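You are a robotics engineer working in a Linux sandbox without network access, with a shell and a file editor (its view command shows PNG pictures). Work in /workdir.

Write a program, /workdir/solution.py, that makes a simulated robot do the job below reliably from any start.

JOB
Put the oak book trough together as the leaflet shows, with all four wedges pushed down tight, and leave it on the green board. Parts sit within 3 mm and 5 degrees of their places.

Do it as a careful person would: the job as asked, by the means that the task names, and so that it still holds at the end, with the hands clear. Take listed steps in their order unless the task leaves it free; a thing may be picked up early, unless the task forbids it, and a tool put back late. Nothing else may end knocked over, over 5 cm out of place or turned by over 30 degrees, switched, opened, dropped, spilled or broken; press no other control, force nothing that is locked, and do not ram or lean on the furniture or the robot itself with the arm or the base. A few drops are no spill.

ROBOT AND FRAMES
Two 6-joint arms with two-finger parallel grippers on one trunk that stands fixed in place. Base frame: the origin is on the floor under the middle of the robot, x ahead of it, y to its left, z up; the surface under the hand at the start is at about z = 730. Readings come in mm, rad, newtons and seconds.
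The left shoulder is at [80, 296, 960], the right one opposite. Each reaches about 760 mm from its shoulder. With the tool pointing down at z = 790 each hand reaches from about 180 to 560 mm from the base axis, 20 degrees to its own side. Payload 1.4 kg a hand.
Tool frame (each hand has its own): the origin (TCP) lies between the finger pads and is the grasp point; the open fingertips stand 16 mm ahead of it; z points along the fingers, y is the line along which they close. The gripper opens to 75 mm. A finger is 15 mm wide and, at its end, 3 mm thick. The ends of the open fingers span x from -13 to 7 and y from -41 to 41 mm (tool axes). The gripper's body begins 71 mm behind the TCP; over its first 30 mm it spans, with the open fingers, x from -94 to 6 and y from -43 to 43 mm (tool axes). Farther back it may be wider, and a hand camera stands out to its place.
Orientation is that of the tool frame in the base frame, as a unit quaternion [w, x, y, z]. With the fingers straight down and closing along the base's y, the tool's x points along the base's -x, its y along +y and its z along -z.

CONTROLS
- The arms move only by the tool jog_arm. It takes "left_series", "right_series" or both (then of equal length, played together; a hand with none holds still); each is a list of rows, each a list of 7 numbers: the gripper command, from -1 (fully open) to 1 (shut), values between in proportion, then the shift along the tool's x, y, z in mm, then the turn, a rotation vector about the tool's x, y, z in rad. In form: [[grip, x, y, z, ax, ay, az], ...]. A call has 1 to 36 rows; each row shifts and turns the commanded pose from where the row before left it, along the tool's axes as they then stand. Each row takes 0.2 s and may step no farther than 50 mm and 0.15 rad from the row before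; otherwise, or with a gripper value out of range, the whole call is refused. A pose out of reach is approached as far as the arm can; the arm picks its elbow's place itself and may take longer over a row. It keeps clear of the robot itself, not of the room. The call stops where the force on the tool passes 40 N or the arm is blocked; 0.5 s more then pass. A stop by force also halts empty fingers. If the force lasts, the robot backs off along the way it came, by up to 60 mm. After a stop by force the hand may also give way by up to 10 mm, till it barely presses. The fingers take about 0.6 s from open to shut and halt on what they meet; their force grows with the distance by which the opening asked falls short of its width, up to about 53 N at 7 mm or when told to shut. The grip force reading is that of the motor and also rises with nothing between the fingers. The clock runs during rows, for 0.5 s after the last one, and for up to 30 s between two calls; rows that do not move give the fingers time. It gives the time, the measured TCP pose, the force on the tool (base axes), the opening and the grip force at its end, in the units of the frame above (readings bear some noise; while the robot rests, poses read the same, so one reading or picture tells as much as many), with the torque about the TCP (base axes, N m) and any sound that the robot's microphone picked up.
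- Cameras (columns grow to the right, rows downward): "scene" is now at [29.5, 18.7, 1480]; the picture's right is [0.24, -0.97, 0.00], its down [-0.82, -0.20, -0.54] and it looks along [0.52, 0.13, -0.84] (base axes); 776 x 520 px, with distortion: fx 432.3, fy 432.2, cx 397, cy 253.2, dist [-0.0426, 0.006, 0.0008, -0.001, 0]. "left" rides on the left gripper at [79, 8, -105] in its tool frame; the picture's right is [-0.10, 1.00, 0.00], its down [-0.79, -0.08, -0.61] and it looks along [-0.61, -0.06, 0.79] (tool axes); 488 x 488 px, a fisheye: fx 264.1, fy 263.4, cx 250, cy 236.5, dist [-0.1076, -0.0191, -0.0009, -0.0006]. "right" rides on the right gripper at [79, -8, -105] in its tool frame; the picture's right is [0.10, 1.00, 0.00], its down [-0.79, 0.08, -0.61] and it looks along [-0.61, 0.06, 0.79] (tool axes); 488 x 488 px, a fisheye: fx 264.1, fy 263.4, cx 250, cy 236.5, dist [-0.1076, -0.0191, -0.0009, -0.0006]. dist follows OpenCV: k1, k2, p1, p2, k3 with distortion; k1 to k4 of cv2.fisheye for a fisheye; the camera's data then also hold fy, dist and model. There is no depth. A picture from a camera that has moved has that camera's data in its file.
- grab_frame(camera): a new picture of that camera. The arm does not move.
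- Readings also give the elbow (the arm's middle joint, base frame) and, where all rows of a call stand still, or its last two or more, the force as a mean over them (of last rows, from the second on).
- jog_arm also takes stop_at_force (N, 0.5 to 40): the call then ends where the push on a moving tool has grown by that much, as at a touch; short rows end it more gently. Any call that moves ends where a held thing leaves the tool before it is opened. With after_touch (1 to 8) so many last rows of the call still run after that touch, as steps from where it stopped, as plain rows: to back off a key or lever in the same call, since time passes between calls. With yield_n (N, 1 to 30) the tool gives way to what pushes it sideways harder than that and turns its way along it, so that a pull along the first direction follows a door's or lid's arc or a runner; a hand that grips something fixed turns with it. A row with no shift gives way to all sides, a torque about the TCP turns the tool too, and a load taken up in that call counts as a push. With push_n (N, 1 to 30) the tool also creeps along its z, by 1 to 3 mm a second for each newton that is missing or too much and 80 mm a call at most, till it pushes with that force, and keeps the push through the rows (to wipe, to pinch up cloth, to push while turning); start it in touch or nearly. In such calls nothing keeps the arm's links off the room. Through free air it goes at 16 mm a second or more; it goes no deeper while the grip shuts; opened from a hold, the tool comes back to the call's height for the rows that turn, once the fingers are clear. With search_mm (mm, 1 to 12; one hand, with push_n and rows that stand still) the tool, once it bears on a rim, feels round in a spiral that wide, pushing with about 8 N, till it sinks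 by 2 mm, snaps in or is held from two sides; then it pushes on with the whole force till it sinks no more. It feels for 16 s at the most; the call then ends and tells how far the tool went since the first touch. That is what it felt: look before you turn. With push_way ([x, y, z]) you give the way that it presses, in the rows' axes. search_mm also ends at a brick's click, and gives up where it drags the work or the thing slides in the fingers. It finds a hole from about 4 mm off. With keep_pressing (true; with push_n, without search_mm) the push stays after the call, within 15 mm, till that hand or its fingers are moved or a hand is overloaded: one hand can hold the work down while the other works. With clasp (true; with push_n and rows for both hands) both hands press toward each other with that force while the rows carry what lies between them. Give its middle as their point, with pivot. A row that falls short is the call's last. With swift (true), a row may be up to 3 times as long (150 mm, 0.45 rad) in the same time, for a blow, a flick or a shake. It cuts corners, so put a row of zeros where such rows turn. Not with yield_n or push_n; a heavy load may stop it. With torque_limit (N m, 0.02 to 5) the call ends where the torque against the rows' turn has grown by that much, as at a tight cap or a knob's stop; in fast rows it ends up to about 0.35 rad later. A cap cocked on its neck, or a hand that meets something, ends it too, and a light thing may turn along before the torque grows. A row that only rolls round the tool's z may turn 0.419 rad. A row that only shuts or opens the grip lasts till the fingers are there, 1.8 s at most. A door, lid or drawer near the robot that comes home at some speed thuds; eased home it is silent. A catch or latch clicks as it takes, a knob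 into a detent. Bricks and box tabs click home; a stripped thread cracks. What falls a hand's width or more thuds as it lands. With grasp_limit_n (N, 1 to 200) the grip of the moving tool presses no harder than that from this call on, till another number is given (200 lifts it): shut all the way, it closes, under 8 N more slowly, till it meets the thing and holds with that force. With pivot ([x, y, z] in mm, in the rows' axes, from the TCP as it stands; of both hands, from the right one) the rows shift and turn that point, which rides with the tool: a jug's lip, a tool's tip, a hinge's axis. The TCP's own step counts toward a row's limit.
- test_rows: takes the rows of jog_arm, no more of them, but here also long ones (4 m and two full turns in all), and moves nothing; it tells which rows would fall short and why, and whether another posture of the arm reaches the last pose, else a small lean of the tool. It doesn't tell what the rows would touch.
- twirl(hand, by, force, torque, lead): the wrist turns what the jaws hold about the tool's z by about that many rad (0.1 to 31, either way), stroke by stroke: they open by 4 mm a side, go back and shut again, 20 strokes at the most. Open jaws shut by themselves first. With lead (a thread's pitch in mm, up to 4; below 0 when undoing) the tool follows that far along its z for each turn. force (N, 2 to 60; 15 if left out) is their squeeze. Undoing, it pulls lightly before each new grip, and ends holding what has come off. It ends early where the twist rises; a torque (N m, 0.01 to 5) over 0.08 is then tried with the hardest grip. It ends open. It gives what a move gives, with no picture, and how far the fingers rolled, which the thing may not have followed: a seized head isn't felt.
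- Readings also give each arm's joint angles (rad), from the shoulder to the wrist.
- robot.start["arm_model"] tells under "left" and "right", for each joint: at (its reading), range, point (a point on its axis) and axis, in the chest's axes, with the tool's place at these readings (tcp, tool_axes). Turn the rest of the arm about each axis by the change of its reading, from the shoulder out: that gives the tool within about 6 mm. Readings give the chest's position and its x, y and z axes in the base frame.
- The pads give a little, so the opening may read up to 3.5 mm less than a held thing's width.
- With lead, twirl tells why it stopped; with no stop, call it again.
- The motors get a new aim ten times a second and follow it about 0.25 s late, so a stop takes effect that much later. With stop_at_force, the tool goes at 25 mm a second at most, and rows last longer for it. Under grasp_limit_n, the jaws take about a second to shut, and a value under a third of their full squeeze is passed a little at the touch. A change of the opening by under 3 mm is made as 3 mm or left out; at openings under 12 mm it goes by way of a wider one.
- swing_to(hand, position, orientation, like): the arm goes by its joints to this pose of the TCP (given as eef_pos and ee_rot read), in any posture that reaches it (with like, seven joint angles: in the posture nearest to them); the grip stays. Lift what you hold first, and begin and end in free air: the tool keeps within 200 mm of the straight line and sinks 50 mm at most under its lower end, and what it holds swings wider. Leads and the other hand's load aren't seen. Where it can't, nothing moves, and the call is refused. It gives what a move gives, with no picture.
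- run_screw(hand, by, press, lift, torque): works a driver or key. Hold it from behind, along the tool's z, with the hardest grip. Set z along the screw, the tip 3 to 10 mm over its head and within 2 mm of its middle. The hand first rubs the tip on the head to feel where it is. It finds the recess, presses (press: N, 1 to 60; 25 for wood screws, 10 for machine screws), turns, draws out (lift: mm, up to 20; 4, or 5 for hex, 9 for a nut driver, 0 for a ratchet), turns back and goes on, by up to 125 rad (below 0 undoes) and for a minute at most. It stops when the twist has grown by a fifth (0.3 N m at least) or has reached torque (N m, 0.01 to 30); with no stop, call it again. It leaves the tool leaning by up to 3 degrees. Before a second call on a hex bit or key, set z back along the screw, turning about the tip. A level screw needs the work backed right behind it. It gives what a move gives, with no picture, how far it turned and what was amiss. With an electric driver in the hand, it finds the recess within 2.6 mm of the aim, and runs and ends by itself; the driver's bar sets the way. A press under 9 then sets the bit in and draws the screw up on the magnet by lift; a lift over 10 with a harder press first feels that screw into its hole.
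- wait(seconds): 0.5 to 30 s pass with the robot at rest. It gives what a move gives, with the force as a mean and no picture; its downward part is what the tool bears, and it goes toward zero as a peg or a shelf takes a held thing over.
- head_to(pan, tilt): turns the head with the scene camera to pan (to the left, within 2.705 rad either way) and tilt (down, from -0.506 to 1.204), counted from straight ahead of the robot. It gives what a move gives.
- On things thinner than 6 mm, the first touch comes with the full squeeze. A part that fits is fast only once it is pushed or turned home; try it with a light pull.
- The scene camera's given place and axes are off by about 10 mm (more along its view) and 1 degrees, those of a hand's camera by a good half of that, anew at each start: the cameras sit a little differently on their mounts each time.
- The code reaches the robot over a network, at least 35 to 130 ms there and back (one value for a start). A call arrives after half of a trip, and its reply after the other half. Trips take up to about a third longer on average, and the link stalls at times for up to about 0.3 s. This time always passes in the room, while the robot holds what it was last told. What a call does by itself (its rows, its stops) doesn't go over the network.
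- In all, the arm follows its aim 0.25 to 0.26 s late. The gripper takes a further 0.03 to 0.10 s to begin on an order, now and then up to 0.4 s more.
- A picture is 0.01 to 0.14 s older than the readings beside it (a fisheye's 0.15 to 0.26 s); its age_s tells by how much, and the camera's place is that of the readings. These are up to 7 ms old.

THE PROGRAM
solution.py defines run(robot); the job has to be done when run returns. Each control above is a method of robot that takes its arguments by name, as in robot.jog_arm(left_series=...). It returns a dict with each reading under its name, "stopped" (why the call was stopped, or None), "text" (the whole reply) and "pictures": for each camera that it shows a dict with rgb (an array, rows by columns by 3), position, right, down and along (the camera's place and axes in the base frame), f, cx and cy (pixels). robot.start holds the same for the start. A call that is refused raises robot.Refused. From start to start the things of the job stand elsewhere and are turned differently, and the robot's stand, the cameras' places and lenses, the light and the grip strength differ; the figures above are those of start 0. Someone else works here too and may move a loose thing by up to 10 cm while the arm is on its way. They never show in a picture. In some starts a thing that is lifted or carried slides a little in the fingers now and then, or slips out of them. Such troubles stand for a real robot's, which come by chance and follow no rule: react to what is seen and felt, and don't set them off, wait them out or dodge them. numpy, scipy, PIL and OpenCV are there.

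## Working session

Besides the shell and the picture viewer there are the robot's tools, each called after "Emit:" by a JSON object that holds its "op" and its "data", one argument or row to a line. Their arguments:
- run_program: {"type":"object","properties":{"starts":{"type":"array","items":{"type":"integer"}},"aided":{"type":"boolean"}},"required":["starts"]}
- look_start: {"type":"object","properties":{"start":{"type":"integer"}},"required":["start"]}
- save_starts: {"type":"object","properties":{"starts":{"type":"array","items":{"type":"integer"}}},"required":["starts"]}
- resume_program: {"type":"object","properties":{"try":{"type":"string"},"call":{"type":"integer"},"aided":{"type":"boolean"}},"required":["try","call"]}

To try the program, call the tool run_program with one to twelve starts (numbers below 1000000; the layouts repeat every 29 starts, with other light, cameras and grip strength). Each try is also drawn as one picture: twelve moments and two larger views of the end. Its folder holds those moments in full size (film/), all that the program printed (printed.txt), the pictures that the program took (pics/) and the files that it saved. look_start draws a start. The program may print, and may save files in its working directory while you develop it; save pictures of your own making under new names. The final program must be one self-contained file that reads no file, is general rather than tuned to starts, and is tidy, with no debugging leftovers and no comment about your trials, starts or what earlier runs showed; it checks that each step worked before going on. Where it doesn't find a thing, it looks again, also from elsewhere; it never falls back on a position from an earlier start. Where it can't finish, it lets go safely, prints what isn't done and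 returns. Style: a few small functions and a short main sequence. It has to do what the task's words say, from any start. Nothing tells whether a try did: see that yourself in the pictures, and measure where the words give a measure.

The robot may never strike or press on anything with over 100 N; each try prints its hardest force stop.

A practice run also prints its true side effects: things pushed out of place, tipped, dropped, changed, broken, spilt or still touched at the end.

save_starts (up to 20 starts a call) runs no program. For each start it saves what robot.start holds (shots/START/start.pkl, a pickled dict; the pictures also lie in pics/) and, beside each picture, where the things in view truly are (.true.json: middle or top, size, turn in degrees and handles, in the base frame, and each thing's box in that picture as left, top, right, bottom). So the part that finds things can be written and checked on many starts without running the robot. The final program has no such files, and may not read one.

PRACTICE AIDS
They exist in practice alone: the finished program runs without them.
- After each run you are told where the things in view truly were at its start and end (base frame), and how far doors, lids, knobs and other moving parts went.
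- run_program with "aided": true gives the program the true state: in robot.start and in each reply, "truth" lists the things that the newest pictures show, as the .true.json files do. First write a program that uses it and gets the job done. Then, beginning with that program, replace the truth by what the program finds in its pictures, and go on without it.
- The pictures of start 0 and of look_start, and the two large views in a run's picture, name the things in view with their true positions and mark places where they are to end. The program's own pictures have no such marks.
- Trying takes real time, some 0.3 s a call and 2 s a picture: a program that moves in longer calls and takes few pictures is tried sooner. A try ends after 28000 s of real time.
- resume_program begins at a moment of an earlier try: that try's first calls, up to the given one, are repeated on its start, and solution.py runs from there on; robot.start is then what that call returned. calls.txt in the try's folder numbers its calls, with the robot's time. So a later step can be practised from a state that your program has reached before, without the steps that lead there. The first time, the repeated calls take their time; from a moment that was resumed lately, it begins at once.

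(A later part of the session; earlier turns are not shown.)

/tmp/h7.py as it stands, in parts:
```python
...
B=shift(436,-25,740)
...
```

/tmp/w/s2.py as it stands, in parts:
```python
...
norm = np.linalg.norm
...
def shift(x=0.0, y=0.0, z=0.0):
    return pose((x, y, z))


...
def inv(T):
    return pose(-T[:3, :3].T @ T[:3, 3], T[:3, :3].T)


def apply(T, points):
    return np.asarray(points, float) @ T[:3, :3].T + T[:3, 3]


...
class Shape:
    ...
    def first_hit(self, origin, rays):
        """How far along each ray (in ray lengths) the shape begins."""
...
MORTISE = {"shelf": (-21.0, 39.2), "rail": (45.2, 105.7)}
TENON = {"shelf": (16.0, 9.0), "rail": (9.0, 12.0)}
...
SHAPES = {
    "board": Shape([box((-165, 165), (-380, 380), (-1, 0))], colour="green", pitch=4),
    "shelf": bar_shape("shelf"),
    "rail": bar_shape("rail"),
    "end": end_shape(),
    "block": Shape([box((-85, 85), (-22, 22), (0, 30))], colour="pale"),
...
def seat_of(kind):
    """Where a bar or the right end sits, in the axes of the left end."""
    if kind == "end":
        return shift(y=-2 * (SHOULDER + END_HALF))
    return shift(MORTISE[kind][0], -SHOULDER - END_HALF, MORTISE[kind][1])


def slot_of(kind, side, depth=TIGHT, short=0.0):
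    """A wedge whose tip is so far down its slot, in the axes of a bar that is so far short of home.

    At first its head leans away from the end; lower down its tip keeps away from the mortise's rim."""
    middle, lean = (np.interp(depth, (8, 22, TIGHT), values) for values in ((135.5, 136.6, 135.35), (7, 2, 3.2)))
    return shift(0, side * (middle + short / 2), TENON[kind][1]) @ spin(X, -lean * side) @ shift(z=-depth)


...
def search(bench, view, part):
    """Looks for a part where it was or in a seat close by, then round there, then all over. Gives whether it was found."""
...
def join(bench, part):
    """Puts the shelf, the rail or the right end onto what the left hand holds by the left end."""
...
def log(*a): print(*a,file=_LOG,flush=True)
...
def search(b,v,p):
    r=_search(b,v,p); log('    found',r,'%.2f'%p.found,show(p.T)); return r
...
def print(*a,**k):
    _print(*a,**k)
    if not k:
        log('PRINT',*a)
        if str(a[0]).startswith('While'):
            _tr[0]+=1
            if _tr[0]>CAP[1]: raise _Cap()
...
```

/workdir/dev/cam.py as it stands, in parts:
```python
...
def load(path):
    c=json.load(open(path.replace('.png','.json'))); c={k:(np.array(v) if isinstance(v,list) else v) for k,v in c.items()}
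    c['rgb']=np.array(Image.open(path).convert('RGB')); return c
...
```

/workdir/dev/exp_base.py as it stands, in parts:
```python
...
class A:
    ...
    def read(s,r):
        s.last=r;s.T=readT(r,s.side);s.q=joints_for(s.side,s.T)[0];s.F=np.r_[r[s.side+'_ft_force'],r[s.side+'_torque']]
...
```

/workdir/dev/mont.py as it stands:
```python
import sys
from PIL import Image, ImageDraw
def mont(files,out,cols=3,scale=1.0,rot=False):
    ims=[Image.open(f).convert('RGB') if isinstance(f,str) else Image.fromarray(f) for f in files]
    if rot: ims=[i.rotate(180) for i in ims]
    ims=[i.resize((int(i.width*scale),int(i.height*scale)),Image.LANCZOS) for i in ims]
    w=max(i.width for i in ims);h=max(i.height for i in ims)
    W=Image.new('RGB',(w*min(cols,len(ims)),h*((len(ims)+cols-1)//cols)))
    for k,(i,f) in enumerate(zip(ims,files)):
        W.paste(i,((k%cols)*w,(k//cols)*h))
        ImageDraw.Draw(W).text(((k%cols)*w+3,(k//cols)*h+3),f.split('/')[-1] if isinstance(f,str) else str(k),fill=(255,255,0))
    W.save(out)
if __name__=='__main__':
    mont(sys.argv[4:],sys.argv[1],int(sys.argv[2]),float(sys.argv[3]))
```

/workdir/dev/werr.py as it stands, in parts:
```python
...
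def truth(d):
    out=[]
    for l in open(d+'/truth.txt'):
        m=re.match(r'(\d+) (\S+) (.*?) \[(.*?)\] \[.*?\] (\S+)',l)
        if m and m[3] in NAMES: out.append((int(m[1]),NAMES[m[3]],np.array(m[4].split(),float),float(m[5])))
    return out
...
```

View /tmp/m.png

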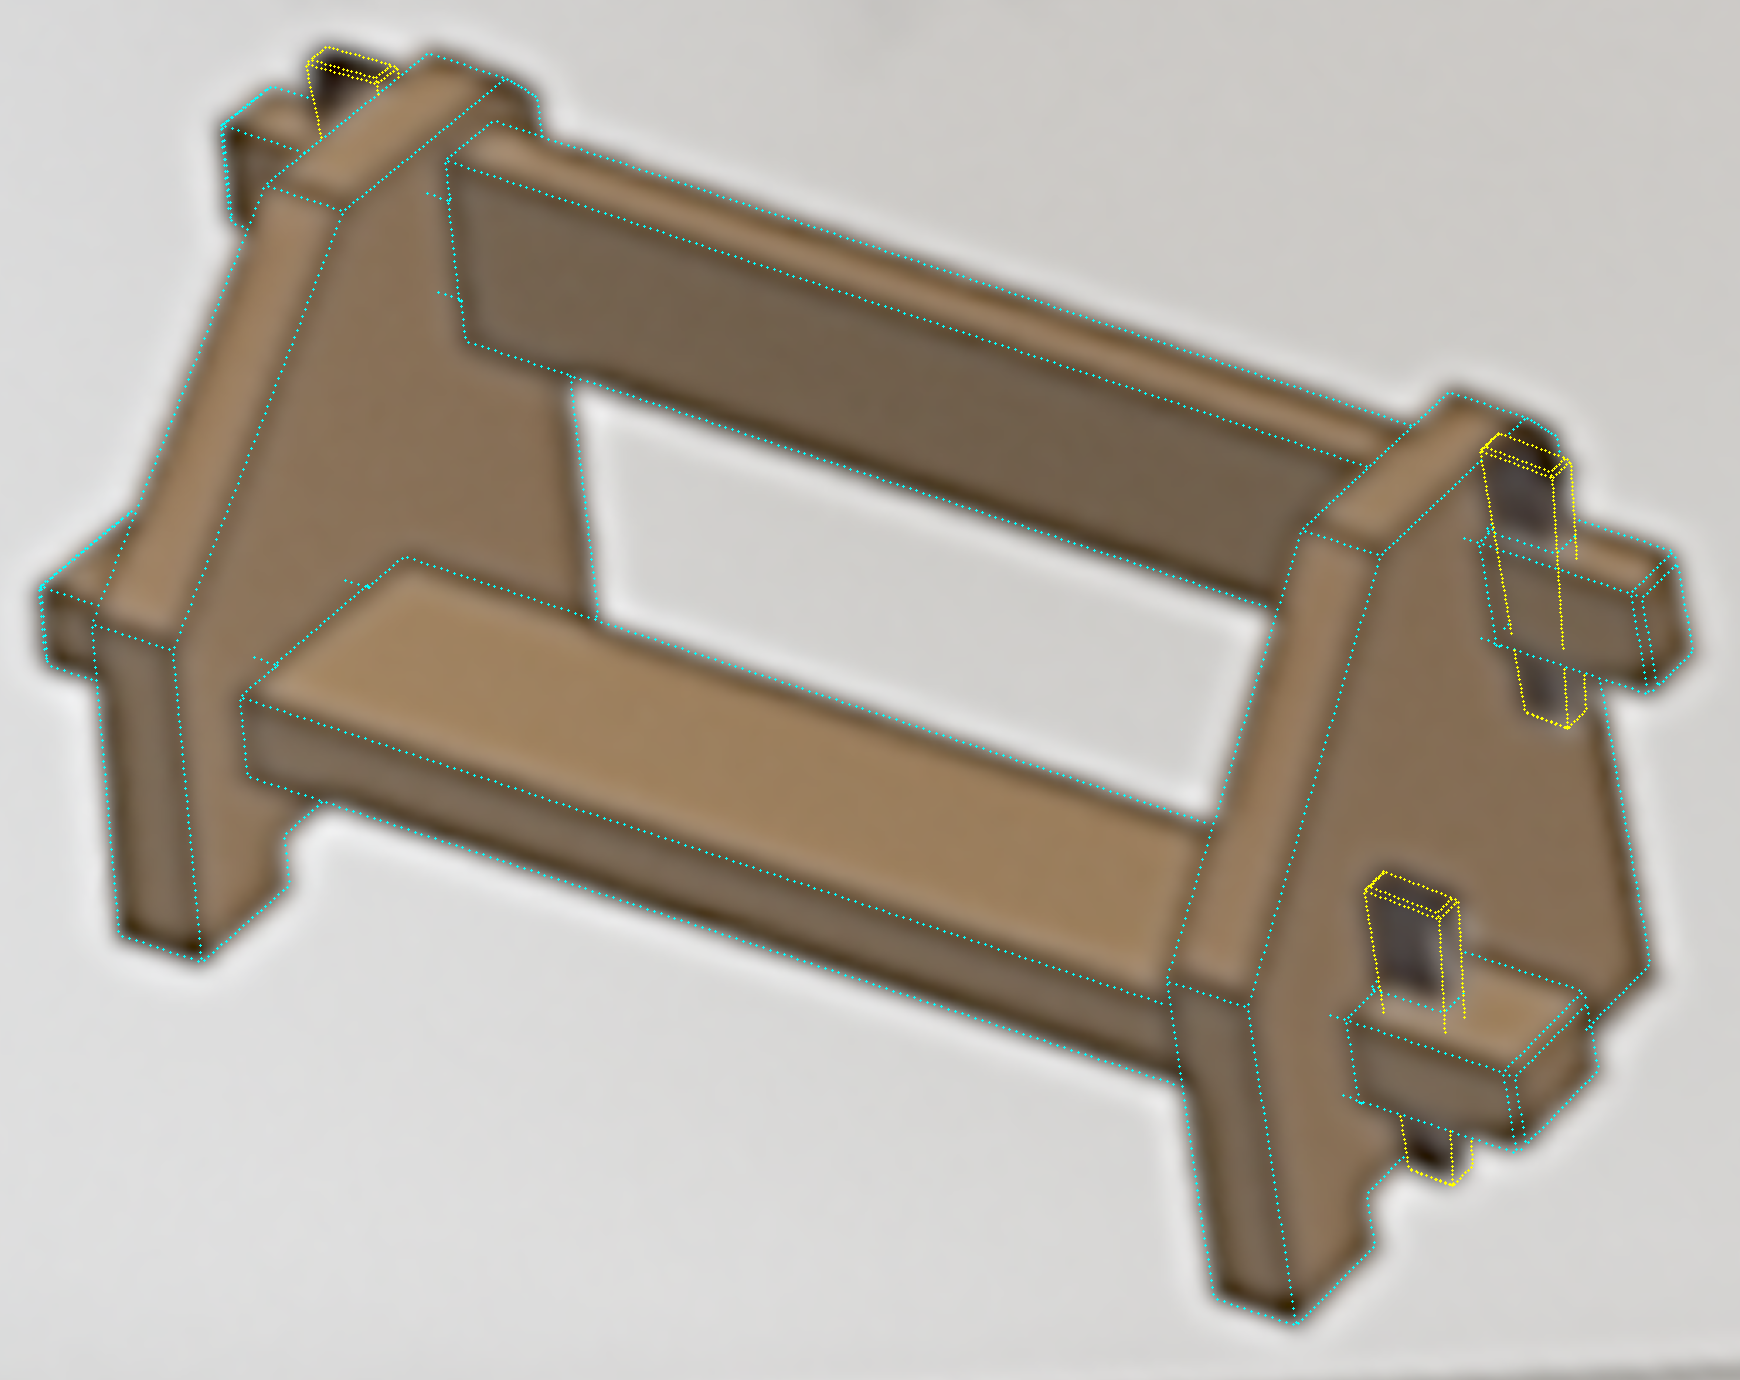

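```bash
cd /workdir; cat > /tmp/h13.py <<'E'
import glob,re,collections,numpy as np,json
np.set_printoptions(precision=2,suppress=True,linewidth=200)
r='runs/040_start130'
fs=sorted(glob.glob(r+'/pics/*.json')); print(len(fs),[f for f in fs if 'true' in f][:3])
S=collections.defaultdict(list); bars=collections.defaultdict(list)
for r in sorted(glob.glob('runs/03[3-9]_*')+glob.glob('runs/040_*')):
    try: P=open(r+'/printed.txt').read()
    except: continue
    if 'together and wedged' not in P: continue
    L=open(r+'/log.txt').read().split('\n'); drives=[]; cur=None; t=0
    for l in L:
        m=re.match(r'\s+look (\d+) t=(\d+)',l)
        if m:
            t=float(m[2])
            if cur: cur[2].append(t)
        m=re.match(r'drive (\w+) hand (\w*)',l)
        if m: cur=[m[1],m[2],[]]; drives.append(cur)
        elif l.startswith(('release','PRINT')): cur=None
    if len(drives)!=6: continue
    rows=[]
    for l in open(r+'/truth.txt'):
        p=l.split(); v=np.array(re.search(r'\[([^\]]*)\]',l)[1].split(),float); rows.append((float(p[1]),' '.join(p[2:4]),v))
    t0=drives[2][2][0]
    for n in('shelf','rail'):
        z=[v for t,k,v in rows if k=='trough '+n]; bars[n].append(z[-1][2])
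    c=[v for t,k,v in rows if k=='trough shelf'][-1]
    for t,k,v in rows:
        if k=='dark wedge' and t>t0-30 and abs(abs(v[1]-c[1])-135)<25 and (770<v[2]<783 and abs(v[0]-c[0])<30 or 837<v[2]<850):
            key=('left' if v[1]>c[1] else 'right','shelf' if v[2]<800 else 'rail')
            last=[d for d in drives if (d[0],d[1])==key and d[2][0]<=t+0.6]
            if last:
                d=last[-1]; dt=t-d[2][-1]; rnd=drives.index(d)
                b='push%d'%np.argmin(np.abs(np.array(d[2])-t)) if dt<1 else '%03d'%min(x for x in(10,30,60,100,150,250,400,999) if dt<x)
                S[rnd,key,b].append(v[2])
for k in sorted(S): print(k,len(S[k]),'%.2f'%np.mean(S[k]),np.unique(S[k],return_counts=True))
for k in bars: print(k,np.unique(bars[k],return_counts=True))
E
python3 /tmp/h13.py
```

```text
218 []
(0, ('left', 'shelf'), '999') 86 776.17 (array([773., 775., 776., 777., 778.]), array([ 4,  1, 54, 26,  1]))
(1, ('left', 'rail'), '250') 20 842.05 (array([842., 843.]), array([19,  1]))
(1, ('left', 'rail'), '400') 71 842.03 (array([841., 842., 843.]), array([ 1, 67,  3]))
(1, ('left', 'rail'), '999') 3 842.00 (array([842.]), array([3]))
(2, ('right', 'shelf'), '010') 4 774.50 (array([774., 775.]), array([2, 2]))
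(2, ('right', 'shelf'), '060') 31 774.90 (array([774., 775., 776.]), array([ 4, 26,  1]))
(2, ('right', 'shelf'), '100') 22 775.27 (array([775., 776.]), array([16,  6]))
(2, ('right', 'shelf'), '150') 30 775.90 (array([775., 776.]), array([ 3, 27]))
(2, ('right', 'shelf'), '250') 5 776.00 (array([776.]), array([5]))
(2, ('right', 'shelf'), 'push0') 40 776.33 (array([775., 776., 777., 778., 779.]), array([11, 14,  8,  5,  2]))
(2, ('right', 'shelf'), 'push1') 40 774.10 (array([774., 775.]), array([36,  4]))
(3, ('right', 'rail'), '010') 7 841.14 (array([840., 841., 842.]), array([1, 4, 2]))
(3, ('right', 'rail'), '030') 13 840.92 (array([840., 841., 842.]), array([ 2, 10,  1]))
(3, ('right', 'rail'), '060') 10 841.10 (array([841., 842.]), array([9, 1]))
(3, ('right', 'rail'), '100') 2 842.00 (array([842.]), array([2]))
(3, ('right', 'rail'), '150') 3 842.00 (array([842.]), array([3]))
(3, ('right', 'rail'), 'push0') 40 843.05 (array([841., 842., 843., 844., 845., 846., 847.]), array([ 9,  7, 10,  4,  8,  1,  1]))
(3, ('right', 'rail'), 'push1') 40 840.50 (array([840., 841., 843.]), array([24, 14,  2]))
(4, ('left', 'shelf'), '010') 4 774.00 (array([774.]), array([4]))
(4, ('left', 'shelf'), '030') 12 774.08 (array([774., 775.]), array([11,  1]))
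(4, ('left', 'shelf'), '060') 3 774.67 (array([774., 775.]), array([1, 2]))
(4, ('left', 'shelf'), 'push0') 40 774.77 (array([774., 775.]), array([ 9, 31]))
(4, ('left', 'shelf'), 'push1') 38 773.74 (array([773., 774.]), array([10, 28]))
(4, ('left', 'shelf'), 'push2') 1 772.00 (array([772.]), array([1]))
(5, ('left', 'rail'), '010') 2 840.00 (array([840.]), array([2]))
(5, ('left', 'rail'), 'push0') 41 840.83 (array([840., 841.]), array([ 7, 34]))
(5, ('left', 'rail'), 'push1') 34 840.00 (array([840.]), array([34]))
shelf (array([779., 780.]), array([40,  1]))
rail (array([845.]), array([41]))
```

```bash
cd /workdir; grep -h SOUND runs/0[34]*/log.txt | sed 's/SOUND [0-9.]*//' | cut -c1-140 | sort | uniq -c | sort -rn | head; cat > /tmp/h14.py <<'E'
import sys; sys.path.insert(0,'dev')
from lib import *
from scipy.optimize import least_squares, minimize
A=np.load('/tmp/lfA.npy'); H,W=A.shape[:2]
p=pickle.load(open('/tmp/lfp2.pkl','rb'))
def mat(p): return np.r_[p[:8],p[8:11]*1e-3,1].reshape(3,4)
def proj(p,P):
    M=mat(p); q=P@M[:,:3].T+M[:,3]; return q[...,:2]/q[...,2:]
M=mat(p); C=-np.linalg.solve(M[:,:3],M[:,3]); print('centre',C)
eye=C if C[0]<0 else None
def parts_of(hs,dy=0):
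    parts=[(np.eye(4),'end'),(seat_of('end'),'end'),(seat_of('shelf'),'shelf'),(seat_of('rail'),'rail')]
    return parts+[(shift(z=h,y=dy*s)@seat_of(k)@slot_of(k,s,32+TENON[k][1])@shift(),'wedge') for (k,s),h in zip(itertools.product(MORTISE,(1,-1)),hs)]
def layers(p,hs,win,dy=0,ss=2):
    x0,x1,y0,y1=win; M=mat(p); C=-np.linalg.solve(M[:,:3],M[:,3]); Mi=np.linalg.inv(M[:,:3])
    u,v=np.meshgrid((np.arange(x0*ss,x1*ss)+.5)/ss-.5,(np.arange(y0*ss,y1*ss)+.5)/ss-.5)
    rays=np.stack([u,v,np.ones_like(u)],-1).reshape(-1,3)@Mi.T; rays/=norm(rays,axis=1,keepdims=True); rays*=np.sign(rays[0,0])
    parts=parts_of(hs,dy); D=np.array([SHAPES[n].first_hit(apply(inv(T),C),rays@T[:3,:3]) for T,n in parts])
    k=D.argmin(0); d=D.min(0); bg=~np.isfinite(d); d[bg]=1e5; k[bg]=-1
    P=(C+rays*d[:,None]).reshape(*u.shape,3); k=k.reshape(u.shape); bg=bg.reshape(u.shape)
    N=np.cross(np.gradient(P,axis=1),np.gradient(P,axis=0)); N/=norm(N,axis=2,keepdims=True)+1e-12; N*=-np.sign((N*rays.reshape(P.shape)).sum(-1,keepdims=True))
    cls=np.argmax(np.stack([-N[...,0],-N[...,1],N[...,2]],-1),-1)
    lab=np.where(bg,0,1+cls+3*(k>=4)); lab=cv2.medianBlur(lab.astype(np.uint8),5)
    full=lab*10+k; e=(cv2.morphologyEx(full.astype(np.float32),cv2.MORPH_GRADIENT,np.ones((3,3)))>0)
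    sil=cv2.morphologyEx(bg.astype(np.uint8),cv2.MORPH_GRADIENT,np.ones((3,3)))>0
    wed=cv2.dilate((k>=4).astype(np.uint8),np.ones((3,3)))>0
    L=[lab==i for i in range(7)]+[sil,e&~sil&~wed,e&~sil&wed]
    return np.stack([cv2.resize(l.astype(np.float32),(x1-x0,y1-y0),interpolation=cv2.INTER_AREA) for l in L],-1)
def cost(L,win,sig,off=(0,0),ret=False):
    x0,x1,y0,y1=win; B=np.stack([cv2.warpAffine(cv2.GaussianBlur(L[...,i],(0,0),sig),np.float32([[1,0,off[0]],[0,1,off[1]]]),L.shape[1::-1],flags=cv2.INTER_CUBIC,borderMode=cv2.BORDER_REPLICATE) for i in range(L.shape[2])],-1)[8:-8,8:-8]
    Y=(A[y0:y1,x0:x1][8:-8,8:-8]); Xm=B.reshape(-1,B.shape[2]); w=(1/np.sqrt(Y.mean(2))).reshape(-1,1)
    c=np.linalg.lstsq(Xm*w,Y.reshape(-1,3)*w,rcond=None)[0]; R=(Xm@c).reshape(Y.shape)
    return (R,Y) if ret else np.sqrt((((R-Y).reshape(-1,3)*w)**2).mean())
ims=[]
for name,win,idx in (('shelf right',(385,515,250,385),1),('rail right',(425,530,115,250),3),('rail left',(65,185,12,110),2)):
    res=[]
    for h in (-4,-3,-2,-1,0,1,2,3):
        hs=[0]*4; hs[idx]=h; L=layers(p,hs,win)
        r=minimize(lambda q:cost(L,win,abs(q[0]),q[1:]),[2.8,0.3,0.3],method='Nelder-Mead',options=dict(xatol=0.05,fatol=1e-4,initial_simplex=[[2.8,0,0],[3.3,0,0],[2.8,.7,0],[2.8,0,.7]])); res.append((r.fun,h,r.x,L))
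    print(name,[(h,round(f,4)) for f,h,_,_ in res],min(res,key=lambda r:r[0])[2])
    f,h,q,L=min(res,key=lambda r:r[0]); R,Y=cost(L,win,q[0],q[1:],True)
    ims+=[(255*(i.clip(0,255)/255)**0.6).astype(np.uint8) for i in (Y,R)]
mont(ims,'/tmp/m.png',6,2.6)
E
OMP_NUM_THREADS=2 python3 /tmp/h14.py
```

```text
      8    ['heard: thud']
centre [-13763.22  -9791.99  11115.4 ]
shelf right [(-4, np.float64(0.9141)), (-3, np.float64(0.8397)), (-2, np.float64(0.7653)), (-1, np.float64(0.7068)), (0, np.float64(0.6573)), (1, np.float64(0.6356)), (2, np.float64(0.6416)), (3, np.float64(0.6773))] [ 3.74  0.6  -0.11]
rail right [(-4, np.float64(0.5475)), (-3, np.float64(0.5068)), (-2, np.float64(0.4609)), (-1, np.float64(0.4253)), (0, np.float64(0.4009)), (1, np.float64(0.397)), (2, np.float64(0.4009)), (3, np.float64(0.4144))] [ 3.41 -0.45 -0.12]
rail left [(-4, np.float64(0.7501)), (-3, np.float64(0.6238)), (-2, np.float64(0.5213)), (-1, np.float64(0.4725)), (0, np.float64(0.491)), (1, np.float64(0.5523)), (2, np.float64(0.6166)), (3, np.float64(0.6557))] [ 3.68  0.32 -0.42]
```

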